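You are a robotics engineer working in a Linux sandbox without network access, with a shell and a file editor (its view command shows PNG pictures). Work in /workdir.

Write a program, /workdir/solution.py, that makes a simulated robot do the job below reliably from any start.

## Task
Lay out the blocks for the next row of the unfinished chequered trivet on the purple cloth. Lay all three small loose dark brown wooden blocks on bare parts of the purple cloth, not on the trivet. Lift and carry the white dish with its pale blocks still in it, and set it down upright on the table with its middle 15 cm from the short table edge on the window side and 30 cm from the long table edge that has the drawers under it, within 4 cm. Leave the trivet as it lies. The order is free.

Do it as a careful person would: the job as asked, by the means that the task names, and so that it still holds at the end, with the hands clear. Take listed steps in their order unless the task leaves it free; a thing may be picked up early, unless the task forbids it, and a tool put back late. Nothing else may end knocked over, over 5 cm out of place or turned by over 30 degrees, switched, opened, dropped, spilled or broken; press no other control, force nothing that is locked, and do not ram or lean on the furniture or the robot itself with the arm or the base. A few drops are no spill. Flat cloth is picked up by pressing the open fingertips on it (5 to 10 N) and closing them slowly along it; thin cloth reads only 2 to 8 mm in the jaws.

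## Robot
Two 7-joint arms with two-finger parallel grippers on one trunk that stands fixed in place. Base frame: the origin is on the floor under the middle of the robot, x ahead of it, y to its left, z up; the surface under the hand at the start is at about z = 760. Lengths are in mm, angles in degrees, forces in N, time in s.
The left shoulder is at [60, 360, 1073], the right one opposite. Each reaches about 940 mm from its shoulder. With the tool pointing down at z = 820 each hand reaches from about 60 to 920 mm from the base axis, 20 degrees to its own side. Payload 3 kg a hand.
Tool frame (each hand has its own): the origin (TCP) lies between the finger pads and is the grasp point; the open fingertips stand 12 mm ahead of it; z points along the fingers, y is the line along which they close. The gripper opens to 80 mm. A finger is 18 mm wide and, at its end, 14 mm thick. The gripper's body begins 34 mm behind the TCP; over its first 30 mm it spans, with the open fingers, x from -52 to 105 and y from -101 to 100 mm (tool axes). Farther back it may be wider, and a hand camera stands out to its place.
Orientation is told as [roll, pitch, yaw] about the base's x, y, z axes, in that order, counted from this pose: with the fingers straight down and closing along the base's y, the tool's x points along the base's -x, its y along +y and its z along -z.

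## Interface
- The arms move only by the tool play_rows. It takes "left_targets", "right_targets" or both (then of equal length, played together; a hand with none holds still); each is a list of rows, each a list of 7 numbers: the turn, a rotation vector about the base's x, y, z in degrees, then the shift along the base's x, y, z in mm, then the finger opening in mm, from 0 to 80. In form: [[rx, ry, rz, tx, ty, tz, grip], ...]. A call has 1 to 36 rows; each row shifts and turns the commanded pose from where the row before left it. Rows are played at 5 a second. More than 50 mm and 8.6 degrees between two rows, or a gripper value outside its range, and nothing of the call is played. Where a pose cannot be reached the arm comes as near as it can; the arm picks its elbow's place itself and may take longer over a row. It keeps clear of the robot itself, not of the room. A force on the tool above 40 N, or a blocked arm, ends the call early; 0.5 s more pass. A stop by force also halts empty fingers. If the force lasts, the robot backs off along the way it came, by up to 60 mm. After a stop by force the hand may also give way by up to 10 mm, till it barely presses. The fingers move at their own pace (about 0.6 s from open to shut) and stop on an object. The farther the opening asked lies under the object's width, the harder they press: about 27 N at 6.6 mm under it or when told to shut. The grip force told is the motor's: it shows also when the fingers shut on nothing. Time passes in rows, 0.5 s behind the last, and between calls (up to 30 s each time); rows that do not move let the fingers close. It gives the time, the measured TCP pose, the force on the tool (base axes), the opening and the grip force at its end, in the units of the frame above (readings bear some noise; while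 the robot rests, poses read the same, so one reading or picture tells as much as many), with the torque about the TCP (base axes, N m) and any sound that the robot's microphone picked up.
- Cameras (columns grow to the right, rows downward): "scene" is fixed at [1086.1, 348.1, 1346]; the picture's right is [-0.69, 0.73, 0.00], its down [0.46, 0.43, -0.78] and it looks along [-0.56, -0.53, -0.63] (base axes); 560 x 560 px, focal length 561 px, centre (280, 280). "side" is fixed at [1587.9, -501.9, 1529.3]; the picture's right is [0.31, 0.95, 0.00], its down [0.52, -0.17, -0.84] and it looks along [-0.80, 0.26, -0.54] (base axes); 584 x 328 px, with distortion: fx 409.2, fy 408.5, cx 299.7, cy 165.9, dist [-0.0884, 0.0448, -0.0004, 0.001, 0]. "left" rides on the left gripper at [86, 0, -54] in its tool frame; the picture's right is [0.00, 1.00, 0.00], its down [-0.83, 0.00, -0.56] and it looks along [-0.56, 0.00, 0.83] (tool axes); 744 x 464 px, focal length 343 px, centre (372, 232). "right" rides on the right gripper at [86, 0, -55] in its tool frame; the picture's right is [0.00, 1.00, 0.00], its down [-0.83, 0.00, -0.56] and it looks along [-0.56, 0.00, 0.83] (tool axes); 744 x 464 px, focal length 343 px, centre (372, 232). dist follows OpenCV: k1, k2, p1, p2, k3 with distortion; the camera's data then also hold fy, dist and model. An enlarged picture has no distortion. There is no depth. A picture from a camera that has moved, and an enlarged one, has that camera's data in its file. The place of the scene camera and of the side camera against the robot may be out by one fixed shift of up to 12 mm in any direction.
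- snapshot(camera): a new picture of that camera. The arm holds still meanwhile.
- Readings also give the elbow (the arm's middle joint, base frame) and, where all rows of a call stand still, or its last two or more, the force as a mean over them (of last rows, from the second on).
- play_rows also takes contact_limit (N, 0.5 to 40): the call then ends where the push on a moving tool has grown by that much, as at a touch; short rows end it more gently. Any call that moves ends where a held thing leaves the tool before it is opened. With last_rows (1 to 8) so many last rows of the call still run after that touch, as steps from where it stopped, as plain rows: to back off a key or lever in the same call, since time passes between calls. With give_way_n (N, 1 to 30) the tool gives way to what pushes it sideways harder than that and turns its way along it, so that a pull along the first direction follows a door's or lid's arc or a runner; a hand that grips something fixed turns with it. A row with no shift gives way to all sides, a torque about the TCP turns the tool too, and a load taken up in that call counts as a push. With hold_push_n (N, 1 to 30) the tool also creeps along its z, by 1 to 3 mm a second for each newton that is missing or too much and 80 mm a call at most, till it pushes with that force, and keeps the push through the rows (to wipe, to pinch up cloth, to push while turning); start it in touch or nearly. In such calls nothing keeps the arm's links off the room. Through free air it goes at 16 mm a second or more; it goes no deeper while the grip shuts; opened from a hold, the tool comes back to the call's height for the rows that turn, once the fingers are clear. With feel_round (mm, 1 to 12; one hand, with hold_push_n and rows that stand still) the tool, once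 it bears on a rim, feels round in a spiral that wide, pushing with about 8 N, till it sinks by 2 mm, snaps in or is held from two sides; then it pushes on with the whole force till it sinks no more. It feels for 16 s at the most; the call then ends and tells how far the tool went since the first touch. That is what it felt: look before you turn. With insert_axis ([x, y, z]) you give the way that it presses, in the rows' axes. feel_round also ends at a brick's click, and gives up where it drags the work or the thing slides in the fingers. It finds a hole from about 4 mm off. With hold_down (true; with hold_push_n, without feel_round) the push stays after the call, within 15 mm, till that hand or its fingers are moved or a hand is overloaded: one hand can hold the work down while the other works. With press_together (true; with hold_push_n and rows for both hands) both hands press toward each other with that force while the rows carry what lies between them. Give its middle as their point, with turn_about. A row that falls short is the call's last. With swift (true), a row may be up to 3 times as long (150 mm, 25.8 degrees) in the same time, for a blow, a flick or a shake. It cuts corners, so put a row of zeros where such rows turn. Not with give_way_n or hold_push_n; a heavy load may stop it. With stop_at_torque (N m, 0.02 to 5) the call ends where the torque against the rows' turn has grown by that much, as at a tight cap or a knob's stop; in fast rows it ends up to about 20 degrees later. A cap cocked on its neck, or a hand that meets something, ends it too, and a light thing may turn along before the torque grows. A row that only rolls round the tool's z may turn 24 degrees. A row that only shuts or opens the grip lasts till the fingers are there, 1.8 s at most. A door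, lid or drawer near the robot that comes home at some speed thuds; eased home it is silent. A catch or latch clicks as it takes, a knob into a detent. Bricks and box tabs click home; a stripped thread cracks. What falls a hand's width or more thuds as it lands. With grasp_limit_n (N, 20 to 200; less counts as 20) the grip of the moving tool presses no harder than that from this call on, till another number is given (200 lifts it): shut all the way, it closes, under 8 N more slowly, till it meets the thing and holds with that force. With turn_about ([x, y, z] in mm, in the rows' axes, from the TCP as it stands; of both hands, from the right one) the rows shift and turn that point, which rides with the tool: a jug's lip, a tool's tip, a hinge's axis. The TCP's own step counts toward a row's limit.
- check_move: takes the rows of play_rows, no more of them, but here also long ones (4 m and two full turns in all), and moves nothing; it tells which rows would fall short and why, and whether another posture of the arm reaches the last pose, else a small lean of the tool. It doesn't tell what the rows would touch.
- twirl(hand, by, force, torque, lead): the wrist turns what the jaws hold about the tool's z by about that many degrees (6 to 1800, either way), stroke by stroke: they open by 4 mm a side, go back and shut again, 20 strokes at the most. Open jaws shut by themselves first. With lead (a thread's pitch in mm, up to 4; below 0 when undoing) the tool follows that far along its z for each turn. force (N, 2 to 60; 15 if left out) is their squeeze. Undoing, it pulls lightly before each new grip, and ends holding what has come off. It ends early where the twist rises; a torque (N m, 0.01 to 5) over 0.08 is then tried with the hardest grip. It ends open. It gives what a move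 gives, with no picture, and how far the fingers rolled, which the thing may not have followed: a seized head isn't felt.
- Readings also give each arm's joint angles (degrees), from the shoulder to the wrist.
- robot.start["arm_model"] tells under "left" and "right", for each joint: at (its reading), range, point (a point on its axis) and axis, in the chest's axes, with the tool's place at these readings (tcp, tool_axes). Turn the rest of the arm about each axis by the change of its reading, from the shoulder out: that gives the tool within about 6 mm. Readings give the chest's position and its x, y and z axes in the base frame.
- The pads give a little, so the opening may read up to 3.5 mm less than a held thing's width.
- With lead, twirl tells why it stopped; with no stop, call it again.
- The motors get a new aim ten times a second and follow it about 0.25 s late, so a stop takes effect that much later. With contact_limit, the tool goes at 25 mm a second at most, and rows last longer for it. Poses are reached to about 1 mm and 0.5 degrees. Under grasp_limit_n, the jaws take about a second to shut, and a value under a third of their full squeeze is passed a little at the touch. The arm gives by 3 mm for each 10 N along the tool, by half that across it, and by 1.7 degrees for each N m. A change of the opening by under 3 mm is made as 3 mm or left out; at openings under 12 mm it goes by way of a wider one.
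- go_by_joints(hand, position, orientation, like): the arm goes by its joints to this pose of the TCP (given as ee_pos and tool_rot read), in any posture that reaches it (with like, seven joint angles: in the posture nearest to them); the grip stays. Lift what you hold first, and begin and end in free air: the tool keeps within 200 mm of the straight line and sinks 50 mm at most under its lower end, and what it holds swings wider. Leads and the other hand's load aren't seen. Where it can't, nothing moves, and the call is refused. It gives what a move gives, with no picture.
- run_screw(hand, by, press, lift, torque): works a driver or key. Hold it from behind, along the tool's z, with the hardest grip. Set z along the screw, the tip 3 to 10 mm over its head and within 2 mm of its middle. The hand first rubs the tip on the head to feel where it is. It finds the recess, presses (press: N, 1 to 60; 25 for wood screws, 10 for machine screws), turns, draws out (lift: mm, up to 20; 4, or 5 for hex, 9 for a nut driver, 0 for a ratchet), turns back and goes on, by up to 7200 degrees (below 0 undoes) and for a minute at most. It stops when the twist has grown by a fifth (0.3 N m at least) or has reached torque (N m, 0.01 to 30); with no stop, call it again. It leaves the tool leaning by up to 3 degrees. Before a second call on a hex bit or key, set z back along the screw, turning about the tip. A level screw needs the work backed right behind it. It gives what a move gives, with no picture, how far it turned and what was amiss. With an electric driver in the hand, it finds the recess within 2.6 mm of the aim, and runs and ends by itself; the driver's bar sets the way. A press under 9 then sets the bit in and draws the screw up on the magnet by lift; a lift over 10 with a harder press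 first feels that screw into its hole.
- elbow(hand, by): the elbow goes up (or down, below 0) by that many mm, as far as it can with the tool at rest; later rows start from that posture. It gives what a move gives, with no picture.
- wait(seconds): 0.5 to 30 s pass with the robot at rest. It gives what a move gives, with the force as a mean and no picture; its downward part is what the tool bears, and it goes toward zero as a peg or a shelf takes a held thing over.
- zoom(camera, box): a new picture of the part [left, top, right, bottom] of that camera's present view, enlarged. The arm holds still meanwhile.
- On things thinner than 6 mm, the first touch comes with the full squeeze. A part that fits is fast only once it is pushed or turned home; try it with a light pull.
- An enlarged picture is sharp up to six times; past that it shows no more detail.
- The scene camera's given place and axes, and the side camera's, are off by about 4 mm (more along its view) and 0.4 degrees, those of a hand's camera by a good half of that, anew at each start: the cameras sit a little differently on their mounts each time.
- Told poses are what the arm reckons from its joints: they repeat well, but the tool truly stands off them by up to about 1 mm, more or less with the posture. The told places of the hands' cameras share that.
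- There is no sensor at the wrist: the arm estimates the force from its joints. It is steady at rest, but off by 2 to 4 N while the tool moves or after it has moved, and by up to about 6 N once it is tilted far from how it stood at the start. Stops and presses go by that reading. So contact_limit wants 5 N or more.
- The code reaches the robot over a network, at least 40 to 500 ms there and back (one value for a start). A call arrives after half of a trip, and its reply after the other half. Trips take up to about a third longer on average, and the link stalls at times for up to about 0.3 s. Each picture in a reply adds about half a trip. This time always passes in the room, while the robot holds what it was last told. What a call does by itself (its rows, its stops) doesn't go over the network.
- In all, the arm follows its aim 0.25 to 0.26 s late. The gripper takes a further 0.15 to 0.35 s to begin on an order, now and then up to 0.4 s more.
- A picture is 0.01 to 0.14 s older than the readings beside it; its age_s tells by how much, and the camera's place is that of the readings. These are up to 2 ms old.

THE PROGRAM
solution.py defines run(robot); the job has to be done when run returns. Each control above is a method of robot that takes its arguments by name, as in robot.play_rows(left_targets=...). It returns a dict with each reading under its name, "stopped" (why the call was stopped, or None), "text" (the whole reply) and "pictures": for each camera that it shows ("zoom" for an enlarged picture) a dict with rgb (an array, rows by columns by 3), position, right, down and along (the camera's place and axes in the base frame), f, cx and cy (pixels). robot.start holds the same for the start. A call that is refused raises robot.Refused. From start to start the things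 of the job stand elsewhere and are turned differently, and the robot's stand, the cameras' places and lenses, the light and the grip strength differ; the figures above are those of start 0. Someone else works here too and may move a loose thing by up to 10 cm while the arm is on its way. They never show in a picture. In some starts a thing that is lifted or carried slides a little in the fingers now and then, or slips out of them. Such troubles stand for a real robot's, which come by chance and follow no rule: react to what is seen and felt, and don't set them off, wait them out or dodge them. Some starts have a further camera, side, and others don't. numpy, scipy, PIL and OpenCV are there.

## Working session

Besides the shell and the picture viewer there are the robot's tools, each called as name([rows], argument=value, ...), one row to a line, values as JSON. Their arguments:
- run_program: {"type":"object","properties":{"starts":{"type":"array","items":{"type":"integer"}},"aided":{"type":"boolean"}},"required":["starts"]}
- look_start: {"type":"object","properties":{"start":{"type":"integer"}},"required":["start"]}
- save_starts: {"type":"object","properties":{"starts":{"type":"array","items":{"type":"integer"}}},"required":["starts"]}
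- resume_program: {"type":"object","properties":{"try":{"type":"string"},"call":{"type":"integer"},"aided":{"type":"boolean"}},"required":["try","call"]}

Start 0 reads:
time: 0.0
left_ee_pos: [565.6, 162.5, 1069.1]
left_tool_rot: [0.0, 0.0, -0.1]
left_ft_force: [0.0, 0.0, 0.0]
left_moment: [0.0, 0.0, 0.0]
left_width: 80.0
left_grip_force: 0.1
left_joint angles: [16.0, -0.7, 5.3, 119.7, 0.1, 61.0, 21.2]
left_elbow: [133.0, 331.1, 1390.2]
right_ee_pos: [582.6, -271.2, 996.5]
right_tool_rot: [0.0, 0.0, 0.0]
right_ft_force: [0.0, 0.0, 0.0]
right_moment: [0.0, 0.0, 0.0]
right_width: 80.0
right_grip_force: 0.1
right_joint angles: [5.0, 2.2, 4.7, 127.6, -0.3, 50.3, 9.8]
right_elbow: [152.8, -345.0, 1386.2]
chest position: [-0.2, 0.0, 1073.1]
chest axes: [[1.0, -0.0004, 0.0], [0.0004, 1.0, 0.0], [0.0, 0.0, 1.0]]
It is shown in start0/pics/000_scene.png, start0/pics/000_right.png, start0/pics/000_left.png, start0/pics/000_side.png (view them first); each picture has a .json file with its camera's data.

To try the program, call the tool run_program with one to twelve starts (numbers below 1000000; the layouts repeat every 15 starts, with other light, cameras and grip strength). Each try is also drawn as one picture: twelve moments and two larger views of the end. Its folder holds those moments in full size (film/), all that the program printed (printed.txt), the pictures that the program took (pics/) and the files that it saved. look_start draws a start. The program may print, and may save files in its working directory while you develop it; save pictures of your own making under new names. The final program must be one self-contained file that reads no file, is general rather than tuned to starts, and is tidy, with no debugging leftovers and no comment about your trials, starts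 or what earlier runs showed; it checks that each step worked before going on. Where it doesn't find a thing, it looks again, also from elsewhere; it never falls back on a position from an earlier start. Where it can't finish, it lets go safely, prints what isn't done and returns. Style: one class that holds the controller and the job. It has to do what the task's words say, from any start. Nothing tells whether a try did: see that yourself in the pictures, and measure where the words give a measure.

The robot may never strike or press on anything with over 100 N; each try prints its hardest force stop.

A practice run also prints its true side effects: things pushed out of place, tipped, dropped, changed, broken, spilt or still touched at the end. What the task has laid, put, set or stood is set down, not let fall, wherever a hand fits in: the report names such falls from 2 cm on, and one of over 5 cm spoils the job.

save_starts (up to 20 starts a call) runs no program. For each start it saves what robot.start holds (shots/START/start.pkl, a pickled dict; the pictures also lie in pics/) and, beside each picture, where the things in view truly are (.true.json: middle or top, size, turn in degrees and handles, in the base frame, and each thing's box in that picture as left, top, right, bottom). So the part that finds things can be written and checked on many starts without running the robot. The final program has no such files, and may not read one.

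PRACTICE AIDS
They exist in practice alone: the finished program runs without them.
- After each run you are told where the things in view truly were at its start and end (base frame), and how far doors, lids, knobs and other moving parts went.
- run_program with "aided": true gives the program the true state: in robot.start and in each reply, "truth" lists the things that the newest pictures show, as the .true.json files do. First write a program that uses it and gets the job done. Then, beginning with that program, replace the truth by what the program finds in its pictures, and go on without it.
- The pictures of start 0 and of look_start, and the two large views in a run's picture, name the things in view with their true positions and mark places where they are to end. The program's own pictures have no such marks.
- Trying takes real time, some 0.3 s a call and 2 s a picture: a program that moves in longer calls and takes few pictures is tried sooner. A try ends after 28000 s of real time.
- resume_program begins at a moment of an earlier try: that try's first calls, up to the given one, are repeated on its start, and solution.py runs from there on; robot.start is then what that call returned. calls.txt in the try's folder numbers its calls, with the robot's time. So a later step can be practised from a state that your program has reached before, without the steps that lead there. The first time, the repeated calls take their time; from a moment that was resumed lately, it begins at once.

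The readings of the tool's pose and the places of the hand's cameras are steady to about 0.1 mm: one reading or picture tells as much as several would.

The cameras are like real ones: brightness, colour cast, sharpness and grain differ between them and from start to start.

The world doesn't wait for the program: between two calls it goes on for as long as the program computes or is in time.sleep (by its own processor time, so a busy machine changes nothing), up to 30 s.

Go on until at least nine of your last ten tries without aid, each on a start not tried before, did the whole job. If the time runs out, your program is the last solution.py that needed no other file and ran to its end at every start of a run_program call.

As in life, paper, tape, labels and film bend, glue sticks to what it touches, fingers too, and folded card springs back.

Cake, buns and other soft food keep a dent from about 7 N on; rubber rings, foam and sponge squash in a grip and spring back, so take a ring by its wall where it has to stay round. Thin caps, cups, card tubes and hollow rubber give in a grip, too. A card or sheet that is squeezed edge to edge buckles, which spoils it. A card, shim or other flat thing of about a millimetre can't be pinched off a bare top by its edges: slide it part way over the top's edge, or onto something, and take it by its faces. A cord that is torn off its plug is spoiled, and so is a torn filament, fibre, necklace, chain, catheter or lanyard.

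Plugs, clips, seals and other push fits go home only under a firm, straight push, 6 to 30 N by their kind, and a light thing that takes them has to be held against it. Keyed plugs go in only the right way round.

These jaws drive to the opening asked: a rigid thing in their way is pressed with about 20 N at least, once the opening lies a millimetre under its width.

```bash
cd /workdir; ls -laR . | head -60; cat start0/pics/*.json | head -150; nproc; python3 -c "import cv2, scipy, numpy; print(cv2.__version__, scipy.__version__, numpy.__version__)"; pip list 2>/dev/null
```

```text
.:
total 16
drwxr-xr-x  4 agent agent 4096 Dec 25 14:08 .
drwxr-xr-x 22 root  root  4096 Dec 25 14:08 ..
drwxr-xr-x  2 agent agent 4096 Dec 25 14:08 pics
drwxr-xr-x  3 agent agent 4096 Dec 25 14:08 start0

./pics:
total 8
drwxr-xr-x 2 agent agent 4096 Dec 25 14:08 .
drwxr-xr-x 4 agent agent 4096 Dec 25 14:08 ..

./start0:
total 12
drwxr-xr-x 3 agent agent 4096 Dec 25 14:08 .
drwxr-xr-x 4 agent agent 4096 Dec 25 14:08 ..
drwxr-xr-x 2 agent agent 4096 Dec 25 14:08 pics

./start0/pics:
total 1884
drwxr-xr-x 2 agent agent   4096 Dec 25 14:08 .
drwxr-xr-x 3 agent agent   4096 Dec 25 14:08 ..
-rw-r--r-- 1 agent agent    194 Jan  1  1970 000_left.json
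-rw-r--r-- 1 agent agent 551763 Jan  1  1970 000_left.png
-rw-r--r-- 1 agent agent    196 Jan  1  1970 000_right.json
-rw-r--r-- 1 agent agent 537280 Jan  1  1970 000_right.png
-rw-r--r-- 1 agent agent    197 Jan  1  1970 000_scene.json
-rw-r--r-- 1 agent agent 544635 Jan  1  1970 000_scene.png
-rw-r--r-- 1 agent agent    274 Jan  1  1970 000_side.json
-rw-r--r-- 1 agent agent 262856 Jan  1  1970 000_side.png
{"position": [479.5, 162.8, 1123.2], "right": [0.0012, 1.0, -0.0006], "down": [0.8266, -0.0007, 0.5628], "along": [0.5628, -0.0011, -0.8266], "f": 342.6, "cx": 372.0, "cy": 232.0, "age_s": 0.03}{"position": [496.4, -272.0, 1050.6], "right": [-0.0001, 1.0, -0.0009], "down": [0.8275, 0.0007, 0.5615], "along": [0.5615, -0.0007, -0.8275], "f": 342.6, "cx": 372.0, "cy": 232.0, "age_s": 0.021}{"position": [1086.1, 348.1, 1346.0], "right": [-0.6883, 0.7254, 0.0], "down": [0.4579, 0.4345, -0.7756], "along": [-0.5626, -0.5339, -0.6312], "f": 561.3, "cx": 280.0, "cy": 280.0, "age_s": 0.038}{"position": [1587.9, -501.9, 1529.3], "right": [0.3073, 0.9516, 0.0], "down": [0.5184, -0.1674, -0.8386], "along": [-0.798, 0.2577, -0.5448], "f": 409.2, "cx": 299.7, "cy": 165.9, "fy": 408.5, "dist": [-0.0884, 0.0448, -0.0004, 0.001, 0], "model": "radial", "age_s": 0.033}2
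4.12.0 1.16.1 2.3.5
```

View /workdir/start0/pics/000_scene.png

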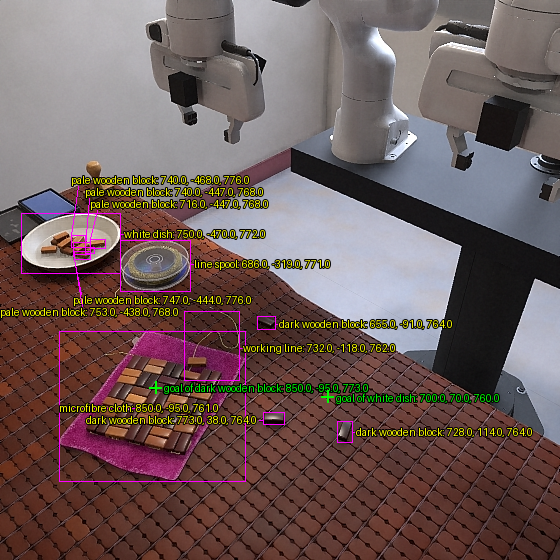

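View /workdir/start0/pics/000_right.png

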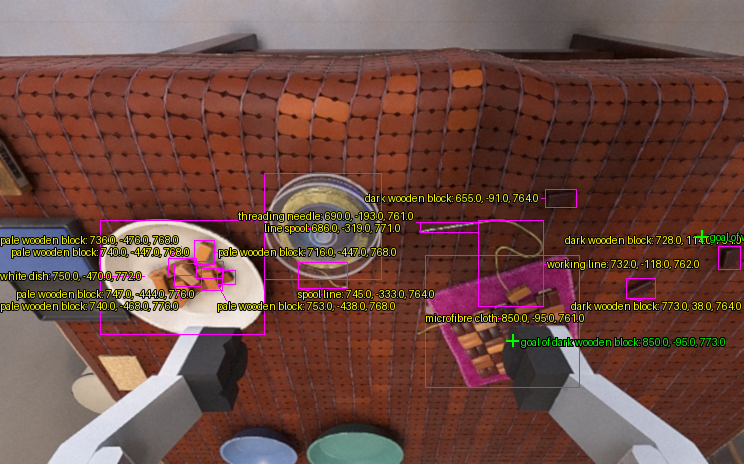

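View /workdir/start0/pics/000_left.png

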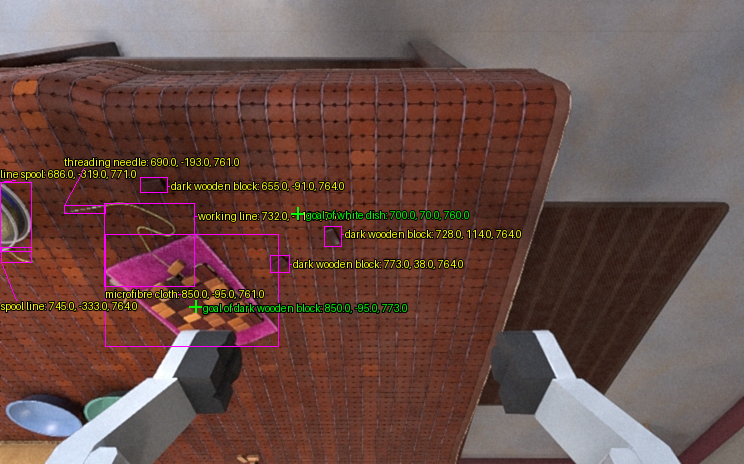

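View /workdir/start0/pics/000_side.png

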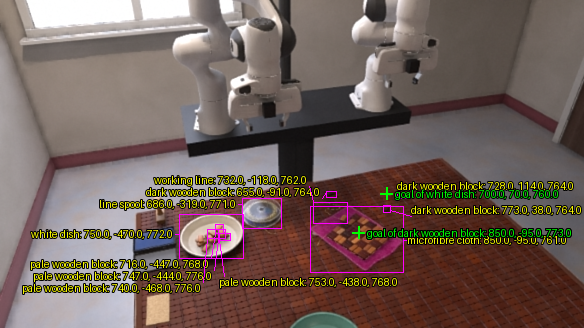

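save_starts(starts=[0,1,2,3,4,5,6,7,8,9,10,11,12,13,14,15,16,17,18,19])

```text
shots/0: start.pkl, pics/000_scene.true.json, pics/000_right.true.json, pics/000_left.true.json, pics/000_side.true.json
shots/1: start.pkl, pics/000_scene.true.json, pics/000_right.true.json, pics/000_left.true.json, pics/000_side.true.json
shots/2: start.pkl, pics/000_scene.true.json, pics/000_right.true.json, pics/000_left.true.json, pics/000_side.true.json
shots/3: start.pkl, pics/000_scene.true.json, pics/000_right.true.json, pics/000_left.true.json, pics/000_side.true.json
shots/4: start.pkl, pics/000_scene.true.json, pics/000_right.true.json, pics/000_left.true.json, pics/000_side.true.json
shots/5: start.pkl, pics/000_scene.true.json, pics/000_right.true.json, pics/000_left.true.json, pics/000_side.true.json
shots/6: start.pkl, pics/000_scene.true.json, pics/000_right.true.json, pics/000_left.true.json, pics/000_side.true.json
shots/7: start.pkl, pics/000_scene.true.json, pics/000_right.true.json, pics/000_left.true.json, pics/000_side.true.json
shots/8: start.pkl, pics/000_scene.true.json, pics/000_right.true.json, pics/000_left.true.json, pics/000_side.true.json
shots/9: start.pkl, pics/000_scene.true.json, pics/000_right.true.json, pics/000_left.true.json, pics/000_side.true.json
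shots/10: start.pkl, pics/000_scene.true.json, pics/000_right.true.json, pics/000_left.true.json, pics/000_side.true.json
shots/11: start.pkl, pics/000_scene.true.json, pics/000_right.true.json, pics/000_left.true.json, pics/000_side.true.json
shots/12: start.pkl, pics/000_scene.true.json, pics/000_right.true.json, pics/000_left.true.json, pics/000_side.true.json
shots/13: start.pkl, pics/000_scene.true.json, pics/000_right.true.json, pics/000_left.true.json, pics/000_side.true.json
shots/14: start.pkl, pics/000_scene.true.json, pics/000_right.true.json, pics/000_left.true.json, pics/000_side.true.json
shots/15: start.pkl, pics/000_scene.true.json, pics/000_right.true.json, pics/000_left.true.json, pics/000_side.true.json
shots/16: start.pkl, pics/000_scene.true.json, pics/000_right.true.json, pics/000_left.true.json, pics/000_side.true.json
shots/17: start.pkl, pics/000_scene.true.json, pics/000_right.true.json, pics/000_left.true.json, pics/000_side.true.json
shots/18: start.pkl, pics/000_scene.true.json, pics/000_right.true.json, pics/000_left.true.json, pics/000_side.true.json
shots/19: start.pkl, pics/000_scene.true.json, pics/000_right.true.json, pics/000_left.true.json, pics/000_side.true.json
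```

```bash
cd /workdir; ls shots/0 shots/0/pics; cat shots/0/pics/000_scene.true.json; echo; python3 -c "
import pickle
d=pickle.load(open('shots/0/start.pkl','rb'))
for k,v in d.items():
    if k=='pictures':
        for c,p in v.items(): print(c,{a:(b if a!='rgb' else b.shape) for a,b in p.items()})
    else: print(k, repr(v)[:3000])
"
```

```text
shots/0:
pics
start.pkl

shots/0/pics:
000_left.json
000_left.png
000_left.true.json
000_right.json
000_right.png
000_right.true.json
000_scene.json
000_scene.png
000_scene.true.json
000_side.json
000_side.png
000_side.true.json
{"time_s": 0.0, "things": [{"name": "dark wooden block", "centre": [728.0, 114.0, 764.0], "size": [25.0, 13.0, 8.0], "yaw": -158.0, "tilt": 0, "foot_top_z": [760.0, 768.0], "box": [337, 421, 352, 442]}, {"name": "microfibre cloth", "centre": [850.0, -95.0, 761.0], "corners": [[789.0, -207.0, 762.0], [974.0, -126.0, 762.0], [910.0, 15.0, 762.0], [727.0, -61.0, 762.0]], "top_z": 762.0, "own_corners": [[910.0, 15.0, 762.0], [727.0, -61.0, 762.0], [789.0, -207.0, 762.0], [974.0, -126.0, 762.0]], "lies_open": 1.0, "box": [59, 331, 245, 481]}, {"name": "dark wooden block", "centre": [773.0, 38.0, 764.0], "size": [25.0, 13.0, 8.0], "yaw": -49.0, "tilt": 0, "foot_top_z": [760.0, 768.0], "box": [263, 412, 284, 424]}, {"name": "dark wooden block", "centre": [655.0, -91.0, 764.0], "size": [25.0, 13.0, 8.0], "yaw": -81.0, "tilt": 0, "foot_top_z": [760.0, 768.0], "box": [257, 316, 275, 329]}, {"name": "white dish", "centre": [750.0, -470.0, 772.0], "size": [166.0, 162.0, 25.0], "yaw": 180.0, "tilt": 0, "foot_top_z": [760.0, 785.0], "box": [21, 213, 120, 273]}, {"name": "bamboo mat", "top": [1300.0, -261.0, 760.0], "size": [1400.0, 740.0], "yaw": 180.0}, {"name": "line spool", "centre": [686.0, -319.0, 771.0], "size":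 [111.0, 111.0, 22.0], "yaw": 180.0, "tilt": 0, "foot_top_z": [760.0, 782.0], "box": [120, 240, 190, 291]}, {"name": "threading needle", "centre": [690.0, -193.0, 761.0], "size": [60.0, 2.0, 1.0], "yaw": -80.0, "tilt": 0, "foot_top_z": [760.0, 761.0]}, {"name": "spool line", "centre": [745.0, -333.0, 764.0], "corners": [[708.0, -358.0, 771.0], [774.0, -304.0, 761.0], [774.0, -301.0, 760.0], [708.0, -358.0, 771.0]], "top_z": 771.0}, {"name": "working line", "centre": [732.0, -118.0, 762.0], "corners": [[685.0, -164.0, 761.0], [814.0, -89.0, 766.0], [814.0, -89.0, 766.0], [684.0, -131.0, 761.0]], "top_z": 766.0, "box": [184, 311, 239, 380]}, {"name": "pale wooden block", "centre": [716.0, -447.0, 768.0], "size": [25.0, 13.0, 8.0], "yaw": -33.0, "tilt": 0, "foot_top_z": [764.0, 772.0], "box": [90, 239, 105, 248]}, {"name": "pale wooden block", "centre": [747.0, -444.0, 776.0], "size": [25.0, 13.0, 8.0], "yaw": 7.0, "tilt": 0, "foot_top_z": [772.0, 780.0], "box": [73, 242, 90, 254]}, {"name": "pale wooden block", "centre": [740.0, -447.0, 768.0], "size": [25.0, 13.0, 8.0], "yaw": -69.0, "tilt": 0, "foot_top_z": [764.0, 772.0], "box": [85, 247, 94, 253]}, {"name": "pale wooden block", "centre": [753.0, -438.0, 768.0], "size": [25.0, 13.0, 8.0], "yaw": -68.0, "tilt": 0, "foot_top_z": [764.0, 772.0], "box": [74, 251, 90, 259]}, {"name": "pale wooden block", "centre": [740.0, -468.0, 776.0], "size": [25.0, 13.0, 8.0], "yaw": 32.0, "tilt": 0, "foot_top_z": [772.0, 780.0], "box": [71, 235, 85, 247]}, {"name": "pale wooden block", "centre": [736.0, -476.0, 768.0], "size": [25.0, 13.0, 8.0], "yaw": -69.0, "tilt": 0, "foot_top_z": [764.0, 772.0]}]}
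stopped None
text 'time: 0.0\nleft_ee_pos: [565.6, 162.5, 1069.1]\nleft_tool_rot: [0.0, 0.0, -0.1]\nleft_ft_force: [0.0, 0.0, 0.0]\nleft_moment: [0.0, 0.0, 0.0]\nleft_width: 80.0\nleft_grip_force: 0.1\nleft_joint angles: [16.0, -0.7, 5.3, 119.7, 0.1, 61.0, 21.2]\nleft_elbow: [133.0, 331.1, 1390.2]\nright_ee_pos: [582.6, -271.2, 996.5]\nright_tool_rot: [0.0, 0.0, 0.0]\nright_ft_force: [0.0, 0.0, 0.0]\nright_moment: [0.0, 0.0, 0.0]\nright_width: 80.0\nright_grip_force: 0.1\nright_joint angles: [5.0, 2.2, 4.7, 127.6, -0.3, 50.3, 9.8]\nright_elbow: [152.8, -345.0, 1386.2]\nchest position: [-0.2, 0.0, 1073.1]\nchest axes: [[1.0, -0.0004, 0.0], [0.0004, 1.0, 0.0], [0.0, 0.0, 1.0]]'
time 0.0
left_ee_pos [565.6, 162.5, 1069.1]
left_tool_rot [0.0, 0.0, -0.1]
left_ft_force [0.0, 0.0, 0.0]
left_moment [0.0, 0.0, 0.0]
left_width 80.0
left_grip_force 0.1
left_joint angles [16.0, -0.7, 5.3, 119.7, 0.1, 61.0, 21.2]
left_elbow [133.0, 331.1, 1390.2]
right_ee_pos [582.6, -271.2, 996.5]
right_tool_rot [0.0, 0.0, 0.0]
right_ft_force [0.0, 0.0, 0.0]
right_moment [0.0, 0.0, 0.0]
right_width 80.0
right_grip_force 0.1
right_joint angles [5.0, 2.2, 4.7, 127.6, -0.3, 50.3, 9.8]
right_elbow [152.8, -345.0, 1386.2]
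chest position [-0.2, 0.0, 1073.1]
chest axes [[1.0, -0.0004, 0.0], [0.0004, 1.0, 0.0], [0.0, 0.0, 1.0]]
scene {'position': array([1086.1,  348.1, 1346. ]), 'right': array([-0.6883,  0.7254,  0.    ]), 'down': array([ 0.4579,  0.4345, -0.7756]), 'along': array([-0.5626, -0.5339, -0.6312]), 'f': 561.3, 'cx': 280.0, 'cy': 280.0, 'age_s': 0.038, 'rgb': (560, 560, 3)}
right {'position': array([ 496.4, -272. , 1050.6]), 'right': array([-1.e-04,  1.e+00, -9.e-04]), 'down': array([8.275e-01, 7.000e-04, 5.615e-01]), 'along': array([ 5.615e-01, -7.000e-04, -8.275e-01]), 'f': 342.6, 'cx': 372.0, 'cy': 232.0, 'age_s': 0.021, 'rgb': (464, 744, 3)}
left {'position': array([ 479.5,  162.8, 1123.2]), 'right': array([ 1.2e-03,  1.0e+00, -6.0e-04]), 'down': array([ 8.266e-01, -7.000e-04,  5.628e-01]), 'along': array([ 0.5628, -0.0011, -0.8266]), 'f': 342.6, 'cx': 372.0, 'cy': 232.0, 'age_s': 0.03, 'rgb': (464, 744, 3)}
side {'position': array([1587.9, -501.9, 1529.3]), 'right': array([0.3073, 0.9516, 0.    ]), 'down': array([ 0.5184, -0.1674, -0.8386]), 'along': array([-0.798 ,  0.2577, -0.5448]), 'f': 409.2, 'cx': 299.7, 'cy': 165.9, 'fy': 408.5, 'dist': array([-0.0884,  0.0448, -0.0004,  0.001 ,  0.    ]), 'model': 'radial', 'age_s': 0.033, 'rgb': (328, 584, 3)}
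arm_model {'left': {'at': [15.98, -0.71, 5.32, 119.69, 0.06, 60.97, 21.22], 'range': [[-164.0, 164.0], [-99.0, 99.0], [-164.0, 164.0], [6.0, 174.0], [-164.0, 164.0], [-33.0, 179.0], [-209.0, 119.0]], 'point': [[60.0, 360.0, 0.0], [60.0, 360.0, 0.0], [56.2, 361.1, 316.0], [133.1, 331.1, 317.0], [483.3, 194.7, 203.1], [483.3, 194.7, 203.1], [565.4, 162.7, 96.1]], 'axis': [[0.0, 0.0, -1.0], [0.2753, 0.9614, 0.0], [0.0119, -0.0034, -0.9999], [0.3633, 0.9317, 0.0012], [-0.8152, 0.3173, 0.4846], [0.3628, 0.9319, 0.0002], [-0.0007, 0.0001, 1.0]], 'slides': [False, False, False, False, False, False, False], 'tcp': [565.5, 162.7, -3.9], 'tool_axes': [[-1.0, 0.001, -0.0007], [0.001, 1.0, -0.0001], [0.0007, -0.0001, -1.0]]}, 'right': {'at': [4.96, 2.21, 4.74, 127.57, -0.26, 50.26, 9.84], 'range': [[-164.0, 164.0], [-99.0, 99.0], [-164.0, 164.0], [6.0, 174.0], [-164.0, 164.0], [-33.0, 179.0], [-209.0, 119.0]], 'point': [[60.0, -360.0, 0.0], [60.0, -360.0, 0.0], [72.1, -358.9, 315.8], [153.4, -345.1, 312.6], [496.3, -285.9, 130.4], [496.3, -285.9, 130.4], [582.9, -270.8, 23.3]], 'axis': [[0.0, 0.0, 1.0], [-0.0864, 0.9963, 0.0], [0.0384, 0.0033, 0.9993], [-0.1684, 0.9857, 0.0032], [0.7573, 0.1315, -0.6397], [-0.1713, 0.9852, -0.0002], [-0.0005, -0.0003, -1.0]], 'slides': [False, False, False, False, False, False, False], 'tcp': [582.8, -270.9, -76.7], 'tool_axes': [[-1.0, -0.0004, 0.0005], [-0.0004, 1.0, -0.0003], [-0.0005, -0.0003, -1.0]]}}
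```

```bash
cd /workdir; cat > summ.py <<'E'
import json,glob,pickle,sys
for s in range(20):
    d=pickle.load(open(f'shots/{s}/start.pkl','rb'))
    th={}
    allt=[]
    for f in glob.glob(f'shots/{s}/pics/*.true.json'):
        for t in json.load(open(f))['things']:
            key=(t['name'],tuple(t.get('centre',t.get('top'))))
            th[key]=t
    print('==',s,list(d['pictures']),'L',d['left_ee_pos'],d['left_tool_rot'],'R',d['right_ee_pos'],d['right_tool_rot'], 'scene',d['pictures']['scene']['position'],d['pictures']['scene']['f'], d['pictures']['left']['f'], d['pictures']['left']['rgb'].shape)
    for k,t in sorted(th.items()):
        if 'pale' in k[0]: continue
        print('   ',k,t.get('size'),t.get('yaw'),t.get('corners') if 'cloth' in k[0] else '')
E
python3 summ.py
```

```text
== 0 ['scene', 'right', 'left', 'side'] L [565.6, 162.5, 1069.1] [0.0, 0.0, -0.1] R [582.6, -271.2, 996.5] [0.0, 0.0, 0.0] scene [1086.1  348.1 1346. ] 561.3 342.6 (464, 744, 3)
    ('bamboo mat', (1300.0, -261.0, 760.0)) [1400.0, 740.0] 180.0 
    ('dark wooden block', (655.0, -91.0, 764.0)) [25.0, 13.0, 8.0] -81.0 
    ('dark wooden block', (728.0, 114.0, 764.0)) [25.0, 13.0, 8.0] -158.0 
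    ('dark wooden block', (773.0, 38.0, 764.0)) [25.0, 13.0, 8.0] -49.0 
    ('line spool', (686.0, -319.0, 771.0)) [111.0, 111.0, 22.0] 180.0 
    ('microfibre cloth', (850.0, -95.0, 761.0)) None None [[789.0, -207.0, 762.0], [974.0, -126.0, 762.0], [910.0, 15.0, 762.0], [727.0, -61.0, 762.0]]
    ('spool line', (745.0, -333.0, 764.0)) None None 
    ('threading needle', (690.0, -193.0, 761.0)) [60.0, 2.0, 1.0] -80.0 
    ('white dish', (750.0, -470.0, 772.0)) [166.0, 162.0, 25.0] 180.0 
    ('working line', (732.0, -118.0, 762.0)) None None 
== 1 ['scene', 'right', 'left', 'side'] L [566.6, 198.2, 983.5] [0.0, 0.0, 0.0] R [553.9, -284.6, 1018.0] [0.0, -0.1, 0.0] scene [1172.8 -513.5 1379.4] 558.7 342.6 (464, 744, 3)
    ('bamboo mat', (1300.0, -211.0, 760.0)) [1400.0, 740.0] 180.0 
    ('dark wooden block', (626.0, -63.0, 764.0)) [25.0, 13.0, 8.0] -52.0 
    ('dark wooden block', (706.0, -15.0, 764.0)) [25.0, 13.0, 8.0] 137.0 
    ('dark wooden block', (804.0, 111.0, 764.0)) [25.0, 13.0, 8.0] -174.0 
    ('line spool', (686.0, -269.0, 771.0)) [111.0, 111.0, 22.0] 180.0 
    ('microfibre cloth', (850.0, -45.0, 761.0)) None None [[789.0, -157.0, 762.0], [974.0, -76.0, 762.0], [910.0, 65.0, 762.0], [727.0, -11.0, 762.0]]
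    ('spool line', (745.0, -283.0, 764.0)) None None 
    ('threading needle', (690.0, -143.0, 761.0)) [60.0, 2.0, 1.0] -80.0 
    ('white dish', (750.0, -420.0, 772.0)) [166.0, 162.0, 25.0] 180.0 
== 2 ['scene', 'right', 'left', 'side'] L [556.0, 238.7, 963.1] [0.0, -0.1, 0.0] R [472.3, -223.5, 1059.2] [0.0, 0.0, 0.0] scene [1272.5 -242.  1412.5] 514.9 342.6 (464, 744, 3)
    ('bamboo mat', (1300.0, -160.0, 760.0)) [1400.0, 740.0] -180.0 
    ('block pair', (787.0, 33.0, 767.0)) None None 
    ('block pair', (810.0, 46.0, 767.0)) None None 
    ('block pair', (822.0, 23.0, 766.0)) None None 
    ('block pair', (832.0, 58.0, 767.0)) None None 
    ('block pair', (855.0, 70.0, 767.0)) None None 
    ('dark wooden block', (631.0, 133.0, 764.0)) [25.0, 13.0, 8.0] 42.0 
    ('dark wooden block', (679.0, 126.0, 764.0)) [25.0, 13.0, 8.0] 19.0 
    ('dark wooden block', (878.0, 135.0, 764.0)) [25.0, 13.0, 8.0] 90.0 
    ('inner strung block', (801.0, 12.0, 766.0)) [25.0, 13.0, 8.0] -62.0 
    ('line spool', (686.0, -218.0, 771.0)) [111.0, 111.0, 22.0] 180.0 
    ('microfibre cloth', (850.0, 5.0, 761.0)) None None [[789.0, -107.0, 762.0], [974.0, -26.0, 762.0], [910.0, 115.0, 762.0], [727.0, 39.0, 762.0]]
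    ('outer strung block', (779.0, -2.0, 766.0)) [25.0, 13.0, 8.0] -48.0 
    ('threading needle', (690.0, -92.0, 761.0)) [60.0, 2.0, 1.0] -80.0 
    ('white dish', (750.0, -370.0, 772.0)) [166.0, 162.0, 25.0] 180.0 
    ('working line', (732.0, -17.0, 762.0)) None None 
== 3 ['scene', 'right', 'left', 'side'] L [473.7, 218.5, 1055.3] [0.0, 0.0, 0.0] R [502.7, -157.2, 1059.7] [0.0, 0.0, 0.0] scene [ 951.5  490.6 1397.8] 593.2 342.6 (464, 744, 3)
    ('dark wooden block', (680.0, 70.0, 764.0)) [25.0, 13.0, 8.0] -48.0 
    ('dark wooden block', (701.0, 210.0, 764.0)) [25.0, 13.0, 8.0] 25.0 
    ('dark wooden block', (811.0, 131.0, 764.0)) [25.0, 13.0, 8.0] -29.0 
    ('line spool', (686.0, -218.0, 771.0)) [111.0, 111.0, 22.0] 180.0 
    ('microfibre cloth', (850.0, 5.0, 761.0)) None None [[789.0, -107.0, 762.0], [974.0, -26.0, 762.0], [910.0, 115.0, 762.0], [727.0, 39.0, 762.0]]
    ('outer strung block', (779.0, -2.0, 766.0)) [25.0, 13.0, 8.0] -48.0 
    ('spool line', (745.0, -233.0, 764.0)) None None 
    ('threading needle', (690.0, -92.0, 761.0)) [60.0, 2.0, 1.0] -80.0 
    ('white dish', (750.0, -370.0, 772.0)) [166.0, 162.0, 25.0] 180.0 
    ('working line', (732.0, -17.0, 762.0)) None None 
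== 4 ['scene', 'right', 'left', 'side'] L [508.6, 243.9, 999.0] [0.0, 0.0, 0.0] R [535.6, -279.3, 1010.9] [0.0, 0.0, 0.2] scene [1285.4 -377.4 1343.8] 595.2 342.6 (464, 744, 3)
    ('dark wooden block', (611.0, -94.0, 764.0)) [25.0, 13.0, 8.0] 42.0 
    ('dark wooden block', (625.0, 8.0, 764.0)) [25.0, 13.0, 8.0] -7.0 
    ('dark wooden block', (628.0, 217.0, 764.0)) [25.0, 13.0, 8.0] -48.0 
    ('line spool', (686.0, -218.0, 771.0)) [111.0, 111.0, 22.0] 180.0 
    ('microfibre cloth', (850.0, 5.0, 761.0)) None None [[789.0, -107.0, 762.0], [974.0, -26.0, 762.0], [910.0, 115.0, 762.0], [727.0, 39.0, 762.0]]
    ('rubber stamp', (615.0, -500.0, 797.0)) [60.0, 28.0, 74.0] -180.0 
    ('spool line', (745.0, -233.0, 764.0)) None None 
    ('white dish', (750.0, -370.0, 772.0)) [166.0, 162.0, 25.0] 180.0 
== 5 ['scene', 'right', 'left', 'side'] L [391.4, 618.1, 990.5] [0.0, 0.0, -0.1] R [548.0, -229.8, 1046.8] [0.0, 0.0, 0.0] scene [1432.9 -792.1 1783.2] 769.3 342.6 (464, 744, 3)
    ('bamboo mat', (1300.0, -261.0, 760.0)) [1400.0, 740.0] 180.0 
    ('block pair', (787.0, -67.0, 767.0)) None None 
    ('block pair', (811.0, -112.0, 766.0)) None None 
    ('dark wooden block', (668.0, -36.0, 764.0)) [25.0, 13.0, 8.0] 53.0 
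    ('dark wooden block', (668.0, 39.0, 764.0)) [25.0, 13.0, 8.0] -152.0 
    ('dark wooden block', (898.0, 95.0, 764.0)) [25.0, 13.0, 8.0] -10.0 
    ('line spool', (686.0, -319.0, 771.0)) [111.0, 111.0, 22.0] 180.0 
    ('microfibre cloth', (850.0, -95.0, 761.0)) None None [[789.0, -207.0, 762.0], [974.0, -126.0, 762.0], [910.0, 15.0, 762.0], [727.0, -61.0, 762.0]]
    ('outer strung block', (778.0, -102.0, 766.0)) [25.0, 13.0, 8.0] -48.0 
    ('spool line', (745.0, -333.0, 764.0)) None None 
    ('threading needle', (690.0, -193.0, 761.0)) [60.0, 2.0, 1.0] -80.0 
    ('white dish', (750.0, -470.0, 772.0)) [166.0, 162.0, 25.0] 180.0 
    ('working line', (732.0, -118.0, 762.0)) None None 
== 6 ['scene', 'right', 'left', 'side'] L [616.7, 219.6, 1045.5] [0.0, 0.0, -0.1] R [501.1, -233.7, 961.2] [0.0, 0.1, 0.0] scene [ 848.4 -660.  1530.3] 524.9 342.6 (464, 744, 3)
    ('bamboo mat', (1300.0, -211.0, 760.0)) [1400.0, 740.0] 180.0 
    ('dark wooden block', (705.0, 163.0, 764.0)) [25.0, 13.0, 8.0] -37.0 
    ('dark wooden block', (823.0, 126.0, 764.0)) [25.0, 13.0, 8.0] -122.0 
    ('dark wooden block', (883.0, 91.0, 764.0)) [25.0, 13.0, 8.0] 164.0 
    ('line spool', (686.0, -269.0, 771.0)) [111.0, 111.0, 22.0] 180.0 
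    ('microfibre cloth', (850.0, -45.0, 761.0)) None None [[789.0, -157.0, 762.0], [974.0, -76.0, 762.0], [910.0, 65.0, 762.0], [727.0, -11.0, 762.0]]
    ('spool line', (745.0, -283.0, 764.0)) None None 
    ('threading needle', (690.0, -143.0, 761.0)) [60.0, 2.0, 1.0] -80.0 
    ('white dish', (750.0, -420.0, 772.0)) [166.0, 162.0, 25.0] 180.0 
    ('working line', (732.0, -68.0, 762.0)) None None 
== 7 ['scene', 'right', 'left', 'side'] L [507.0, 273.8, 1049.6] [0.0, 0.0, -0.1] R [591.5, -150.8, 1067.2] [0.0, 0.0, -0.1] scene [1237.6 -343.  1377.8] 567.4 342.6 (464, 744, 3)
    ('bamboo mat', (1300.0, -111.0, 760.0)) [1400.0, 740.0] 180.0 
    ('dark wooden block', (646.0, 73.0, 764.0)) [25.0, 13.0, 8.0] 28.0 
    ('dark wooden block', (675.0, 222.0, 764.0)) [25.0, 13.0, 8.0] -132.0 
    ('dark wooden block', (704.0, 263.0, 764.0)) [25.0, 13.0, 8.0] 174.0 
    ('line spool', (686.0, -169.0, 771.0)) [111.0, 111.0, 22.0] 180.0 
    ('microfibre cloth', (850.0, 55.0, 761.0)) None None [[789.0, -57.0, 762.0], [974.0, 24.0, 762.0], [910.0, 165.0, 762.0], [727.0, 89.0, 762.0]]
    ('spool line', (745.0, -183.0, 764.0)) None None 
    ('threading needle', (690.0, -43.0, 761.0)) [60.0, 2.0, 1.0] -80.0 
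    ('white dish', (750.0, -320.0, 772.0)) [166.0, 162.0, 25.0] 180.0 
== 8 ['scene', 'right', 'left', 'side'] L [599.0, 185.2, 1065.5] [0.0, 0.0, -0.1] R [581.3, -340.9, 1024.7] [0.0, 0.1, -0.1] scene [1142.  -647.6 1405.2] 621.7 342.6 (464, 744, 3)
    ('bamboo mat', (1350.0, -261.0, 760.0)) [1400.0, 740.0] 180.0 
    ('dark wooden block', (641.0, -176.0, 764.0)) [25.0, 13.0, 8.0] -67.0 
    ('dark wooden block', (719.0, -71.0, 764.0)) [25.0, 13.0, 8.0] -136.0 
    ('dark wooden block', (821.0, 29.0, 764.0)) [25.0, 13.0, 8.0] -146.0 
    ('line spool', (736.0, -319.0, 771.0)) [111.0, 111.0, 22.0] 180.0 
    ('microfibre cloth', (900.0, -95.0, 761.0)) None None [[839.0, -207.0, 762.0], [1024.0, -126.0, 762.0], [960.0, 15.0, 762.0], [777.0, -61.0, 762.0]]
    ('rubber stamp', (665.0, -600.0, 797.0)) [60.0, 28.0, 74.0] 180.0 
    ('spool line', (795.0, -333.0, 764.0)) None None 
    ('threading needle', (740.0, -193.0, 761.0)) [60.0, 2.0, 1.0] -80.0 
    ('white dish', (800.0, -470.0, 772.0)) [166.0, 162.0, 25.0] 180.0 
== 9 ['scene', 'right', 'left', 'side'] L [567.0, 181.3, 1062.5] [0.0, 0.0, -0.1] R [543.5, -332.6, 962.3] [0.0, -0.1, -0.1] scene [1276.3 -462.3 1326.8] 568.1 342.6 (464, 744, 3)
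    ('bamboo mat', (1300.0, -261.0, 760.0)) [1400.0, 740.0] 180.0 
    ('dark wooden block', (612.0, -80.0, 764.0)) [25.0, 13.0, 8.0] -113.0 
    ('dark wooden block', (667.0, -13.0, 764.0)) [25.0, 13.0, 8.0] -164.0 
    ('dark wooden block', (717.0, 67.0, 764.0)) [25.0, 13.0, 8.0] 171.0 
    ('line spool', (686.0, -319.0, 771.0)) [111.0, 111.0, 22.0] 180.0 
    ('microfibre cloth', (850.0, -95.0, 761.0)) None None [[789.0, -207.0, 762.0], [974.0, -126.0, 762.0], [910.0, 15.0, 762.0], [727.0, -61.0, 762.0]]
    ('spool line', (745.0, -333.0, 764.0)) None None 
    ('threading needle', (690.0, -193.0, 761.0)) [60.0, 2.0, 1.0] -80.0 
    ('white dish', (750.0, -470.0, 772.0)) [166.0, 162.0, 25.0] 180.0 
== 10 ['scene', 'right', 'left', 'side'] L [571.4, 219.9, 987.8] [0.0, 0.0, 0.0] R [611.5, -271.9, 989.6] [0.0, 0.0, -0.1] scene [1016.6 -676.  1332.2] 648.5 342.6 (464, 744, 3)
    ('dark wooden block', (667.0, 130.0, 764.0)) [25.0, 13.0, 8.0] 124.0 
    ('dark wooden block', (708.0, 67.0, 764.0)) [25.0, 13.0, 8.0] -119.0 
    ('dark wooden block', (784.0, 151.0, 764.0)) [25.0, 13.0, 8.0] -138.0 
    ('line spool', (686.0, -219.0, 771.0)) [111.0, 111.0, 22.0] 180.0 
    ('microfibre cloth', (850.0, 5.0, 761.0)) None None [[789.0, -107.0, 762.0], [974.0, -26.0, 762.0], [910.0, 115.0, 762.0], [727.0, 39.0, 762.0]]
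    ('spool line', (745.0, -233.0, 764.0)) None None 
    ('white dish', (750.0, -370.0, 772.0)) [166.0, 162.0, 25.0] 180.0 
== 11 ['scene', 'right', 'left', 'side'] L [616.1, 233.9, 1048.8] [0.0, 0.0, 0.0] R [501.7, -232.8, 973.0] [0.0, 0.0, 0.0] scene [1149.9  177.2 1536.7] 597.8 342.6 (464, 744, 3)
    ('block pair', (787.0, -67.0, 767.0)) None None 
    ('block pair', (811.0, -112.0, 766.0)) None None 
    ('dark wooden block', (677.0, 95.0, 764.0)) [25.0, 13.0, 8.0] 155.0 
    ('dark wooden block', (749.0, 87.0, 764.0)) [25.0, 13.0, 8.0] 86.0 
    ('dark wooden block', (904.0, 63.0, 764.0)) [25.0, 13.0, 8.0] 100.0 
    ('line spool', (686.0, -319.0, 771.0)) [111.0, 111.0, 22.0] 180.0 
    ('microfibre cloth', (850.0, -95.0, 761.0)) None None [[789.0, -207.0, 762.0], [974.0, -126.0, 762.0], [910.0, 15.0, 762.0], [727.0, -61.0, 762.0]]
    ('outer strung block', (778.0, -102.0, 766.0)) [25.0, 13.0, 8.0] -48.0 
    ('threading needle', (690.0, -193.0, 761.0)) [60.0, 2.0, 1.0] -80.0 
    ('white dish', (750.0, -470.0, 772.0)) [166.0, 162.0, 25.0] 180.0 
    ('working line', (732.0, -118.0, 762.0)) None None 
== 12 ['scene', 'right', 'left', 'side'] L [596.4, 204.7, 1007.0] [0.0, 0.0, 0.0] R [630.8, -238.3, 1015.2] [-0.1, 0.0, 0.0] scene [1460.2 -777.6 1608. ] 769.3 342.6 (464, 744, 3)
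    ('bamboo mat', (1300.0, -211.0, 760.0)) [1400.0, 740.0] 180.0 
    ('dark wooden block', (790.0, 156.0, 764.0)) [25.0, 13.0, 8.0] 38.0 
    ('dark wooden block', (797.0, 97.0, 764.0)) [25.0, 13.0, 8.0] -30.0 
    ('dark wooden block', (915.0, 166.0, 764.0)) [25.0, 13.0, 8.0] 171.0 
    ('line spool', (686.0, -269.0, 771.0)) [111.0, 111.0, 22.0] 180.0 
    ('microfibre cloth', (850.0, -45.0, 761.0)) None None [[789.0, -157.0, 762.0], [974.0, -76.0, 762.0], [910.0, 65.0, 762.0], [727.0, -11.0, 762.0]]
    ('spool line', (745.0, -283.0, 764.0)) None None 
    ('threading needle', (690.0, -143.0, 761.0)) [60.0, 2.0, 1.0] -80.0 
    ('white dish', (750.0, -420.0, 772.0)) [166.0, 162.0, 25.0] 180.0 
    ('working line', (732.0, -68.0, 762.0)) None None 
== 13 ['scene', 'right', 'left', 'side'] L [537.8, 211.9, 1053.7] [0.0, 0.0, 0.0] R [568.7, -263.3, 994.4] [0.0, 0.0, 0.0] scene [1039.2  112.8 1572.3] 636.7 342.6 (464, 744, 3)
    ('bamboo mat', (1300.0, -211.0, 760.0)) [1400.0, 740.0] 180.0 
    ('dark wooden block', (622.0, 106.0, 764.0)) [25.0, 13.0, 8.0] -169.0 
    ('dark wooden block', (661.0, 47.0, 764.0)) [25.0, 13.0, 8.0] -29.0 
    ('dark wooden block', (725.0, 83.0, 764.0)) [25.0, 13.0, 8.0] 108.0 
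    ('line spool', (686.0, -269.0, 771.0)) [111.0, 111.0, 22.0] 180.0 
    ('microfibre cloth', (850.0, -45.0, 761.0)) None None [[789.0, -157.0, 762.0], [974.0, -76.0, 762.0], [910.0, 65.0, 762.0], [727.0, -11.0, 762.0]]
    ('spool line', (745.0, -283.0, 764.0)) None None 
    ('threading needle', (690.0, -143.0, 761.0)) [60.0, 2.0, 1.0] -80.0 
    ('white dish', (750.0, -420.0, 772.0)) [166.0, 162.0, 25.0] 180.0 
== 14 ['scene', 'right', 'left', 'side'] L [551.0, 245.9, 1040.2] [0.0, 0.0, 0.0] R [649.7, -233.0, 974.6] [0.0, 0.0, 0.0] scene [1007.  -514.3 1504.1] 576.7 342.6 (464, 744, 3)
    ('bamboo mat', (1300.0, -160.0, 760.0)) [1400.0, 740.0] -180.0 
    ('dark wooden block', (627.0, 196.0, 764.0)) [25.0, 13.0, 8.0] 131.0 
    ('dark wooden block', (653.0, 150.0, 764.0)) [25.0, 13.0, 8.0] 32.0 
    ('dark wooden block', (830.0, 148.0, 764.0)) [25.0, 13.0, 8.0] 64.0 
    ('line spool', (686.0, -218.0, 771.0)) [111.0, 111.0, 22.0] 180.0 
    ('microfibre cloth', (850.0, 5.0, 761.0)) None None [[789.0, -107.0, 762.0], [974.0, -26.0, 762.0], [910.0, 115.0, 762.0], [727.0, 39.0, 762.0]]
    ('spool line', (745.0, -233.0, 764.0)) None None 
    ('threading needle', (690.0, -92.0, 761.0)) [60.0, 2.0, 1.0] -80.0 
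    ('white dish', (750.0, -370.0, 772.0)) [166.0, 162.0, 25.0] 180.0 
== 15 ['scene', 'right', 'left', 'side'] L [619.5, 217.2, 1031.3] [0.0, 0.0, 0.0] R [565.6, -356.2, 989.6] [0.2, 0.1, -0.4] scene [1191.  -283.6 1530.9] 516.3 342.6 (464, 744, 3)
    ('bamboo mat', (1300.0, -261.0, 760.0)) [1400.0, 740.0] 180.0 
    ('dark wooden block', (655.0, -91.0, 764.0)) [25.0, 13.0, 8.0] -81.0 
    ('dark wooden block', (728.0, 114.0, 764.0)) [25.0, 13.0, 8.0] -158.0 
    ('dark wooden block', (773.0, 38.0, 764.0)) [25.0, 13.0, 8.0] -49.0 
    ('line spool', (686.0, -319.0, 771.0)) [111.0, 111.0, 22.0] 180.0 
    ('microfibre cloth', (850.0, -95.0, 761.0)) None None [[789.0, -207.0, 762.0], [974.0, -126.0, 762.0], [910.0, 15.0, 762.0], [727.0, -61.0, 762.0]]
    ('spool line', (745.0, -333.0, 764.0)) None None 
    ('threading needle', (690.0, -193.0, 761.0)) [60.0, 2.0, 1.0] -80.0 
    ('white dish', (750.0, -470.0, 772.0)) [166.0, 162.0, 25.0] 180.0 
== 16 ['scene', 'right', 'left', 'side'] L [499.4, 227.7, 1061.5] [0.0, 0.0, -0.1] R [494.9, -240.0, 976.4] [0.0, 0.0, 0.0] scene [1196.6 -588.2 1328.2] 590.4 342.6 (464, 744, 3)
    ('bamboo mat', (1300.0, -210.0, 760.0)) [1400.0, 740.0] -180.0 
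    ('dark wooden block', (626.0, -63.0, 764.0)) [25.0, 13.0, 8.0] -52.0 
    ('dark wooden block', (706.0, -15.0, 764.0)) [25.0, 13.0, 8.0] 137.0 
    ('dark wooden block', (804.0, 111.0, 764.0)) [25.0, 13.0, 8.0] -174.0 
    ('line spool', (686.0, -268.0, 771.0)) [111.0, 111.0, 22.0] 180.0 
    ('microfibre cloth', (850.0, -45.0, 761.0)) None None [[789.0, -157.0, 762.0], [974.0, -76.0, 762.0], [910.0, 65.0, 762.0], [727.0, -11.0, 762.0]]
    ('spool line', (745.0, -283.0, 764.0)) None None 
    ('threading needle', (690.0, -142.0, 761.0)) [60.0, 2.0, 1.0] -80.0 
    ('white dish', (750.0, -420.0, 772.0)) [166.0, 162.0, 25.0] 180.0 
    ('working line', (732.0, -67.0, 762.0)) None None 
== 17 ['scene', 'right', 'left', 'side'] L [580.0, 282.0, 979.1] [0.0, 0.0, 0.0] R [563.1, -160.6, 1000.6] [0.0, 0.0, 0.0] scene [1244.5   39.7 1455.1] 525.3 342.6 (464, 744, 3)
    ('dark wooden block', (631.0, 133.0, 764.0)) [25.0, 13.0, 8.0] 42.0 
    ('dark wooden block', (679.0, 126.0, 764.0)) [25.0, 13.0, 8.0] 19.0 
    ('dark wooden block', (878.0, 135.0, 764.0)) [25.0, 13.0, 8.0] 90.0 
    ('line spool', (686.0, -218.0, 771.0)) [111.0, 111.0, 22.0] 180.0 
    ('microfibre cloth', (850.0, 5.0, 761.0)) None None [[789.0, -107.0, 762.0], [974.0, -26.0, 762.0], [910.0, 115.0, 762.0], [727.0, 39.0, 762.0]]
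    ('outer strung block', (779.0, -2.0, 766.0)) [25.0, 13.0, 8.0] -48.0 
    ('spool line', (745.0, -233.0, 764.0)) None None 
    ('threading needle', (690.0, -92.0, 761.0)) [60.0, 2.0, 1.0] -80.0 
    ('white dish', (750.0, -370.0, 772.0)) [166.0, 162.0, 25.0] 180.0 
    ('working line', (732.0, -17.0, 762.0)) None None 
== 18 ['scene', 'right', 'left', 'side'] L [515.9, 281.1, 1044.4] [0.0, 0.0, 0.0] R [616.5, -248.4, 979.8] [0.0, 0.0, 0.0] scene [1331.5 -336.5 1328.6] 563.0 342.6 (464, 744, 3)
    ('dark wooden block', (680.0, 70.0, 764.0)) [25.0, 13.0, 8.0] -48.0 
    ('dark wooden block', (701.0, 210.0, 764.0)) [25.0, 13.0, 8.0] 25.0 
    ('dark wooden block', (811.0, 131.0, 764.0)) [25.0, 13.0, 8.0] -29.0 
    ('line spool', (686.0, -218.0, 771.0)) [111.0, 111.0, 22.0] 180.0 
    ('microfibre cloth', (850.0, 5.0, 761.0)) None None [[789.0, -107.0, 762.0], [974.0, -26.0, 762.0], [910.0, 115.0, 762.0], [727.0, 39.0, 762.0]]
    ('spool line', (745.0, -233.0, 764.0)) None None 
    ('threading needle', (690.0, -92.0, 761.0)) [60.0, 2.0, 1.0] -80.0 
    ('white dish', (750.0, -370.0, 772.0)) [166.0, 162.0, 25.0] 180.0 
== 19 ['scene', 'right', 'left', 'side'] L [635.5, 276.9, 966.3] [0.0, -0.1, -0.3] R [578.7, -227.4, 989.6] [0.0, 0.1, 0.0] scene [1141.2 -243.8 1536.3] 555.1 342.6 (464, 744, 3)
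    ('bamboo mat', (1300.0, -160.0, 760.0)) [1400.0, 740.0] -180.0 
    ('dark wooden block', (611.0, -94.0, 764.0)) [25.0, 13.0, 8.0] 42.0 
    ('dark wooden block', (625.0, 8.0, 764.0)) [25.0, 13.0, 8.0] -7.0 
    ('dark wooden block', (628.0, 217.0, 764.0)) [25.0, 13.0, 8.0] -48.0 
    ('line spool', (686.0, -218.0, 771.0)) [111.0, 111.0, 22.0] 180.0 
    ('microfibre cloth', (850.0, 5.0, 761.0)) None None [[789.0, -107.0, 762.0], [974.0, -26.0, 762.0], [910.0, 115.0, 762.0], [727.0, 39.0, 762.0]]
    ('spool line', (745.0, -233.0, 764.0)) None None 
    ('threading needle', (690.0, -92.0, 761.0)) [60.0, 2.0, 1.0] -80.0 
    ('white dish', (750.0, -370.0, 772.0)) [166.0, 162.0, 25.0] 180.0 
```

```bash
cd /workdir; mkdir -p v; python3 -c "
from PIL import Image
for cam,n,cols in (('scene',15,4),):
    ims=[Image.open(f'shots/{s}/pics/000_{cam}.png') for s in range(16)]
    w,h=ims[0].size
    for k in range(2):
        M=Image.new('RGB',(w*3,h*3))
        for i,im in enumerate(ims[k*9:k*9+9]): M.paste(im,((i%3)*w,(i//3)*h))
        M.save(f'v/{cam}{k}.png')
"
```

```text
(no output)
```

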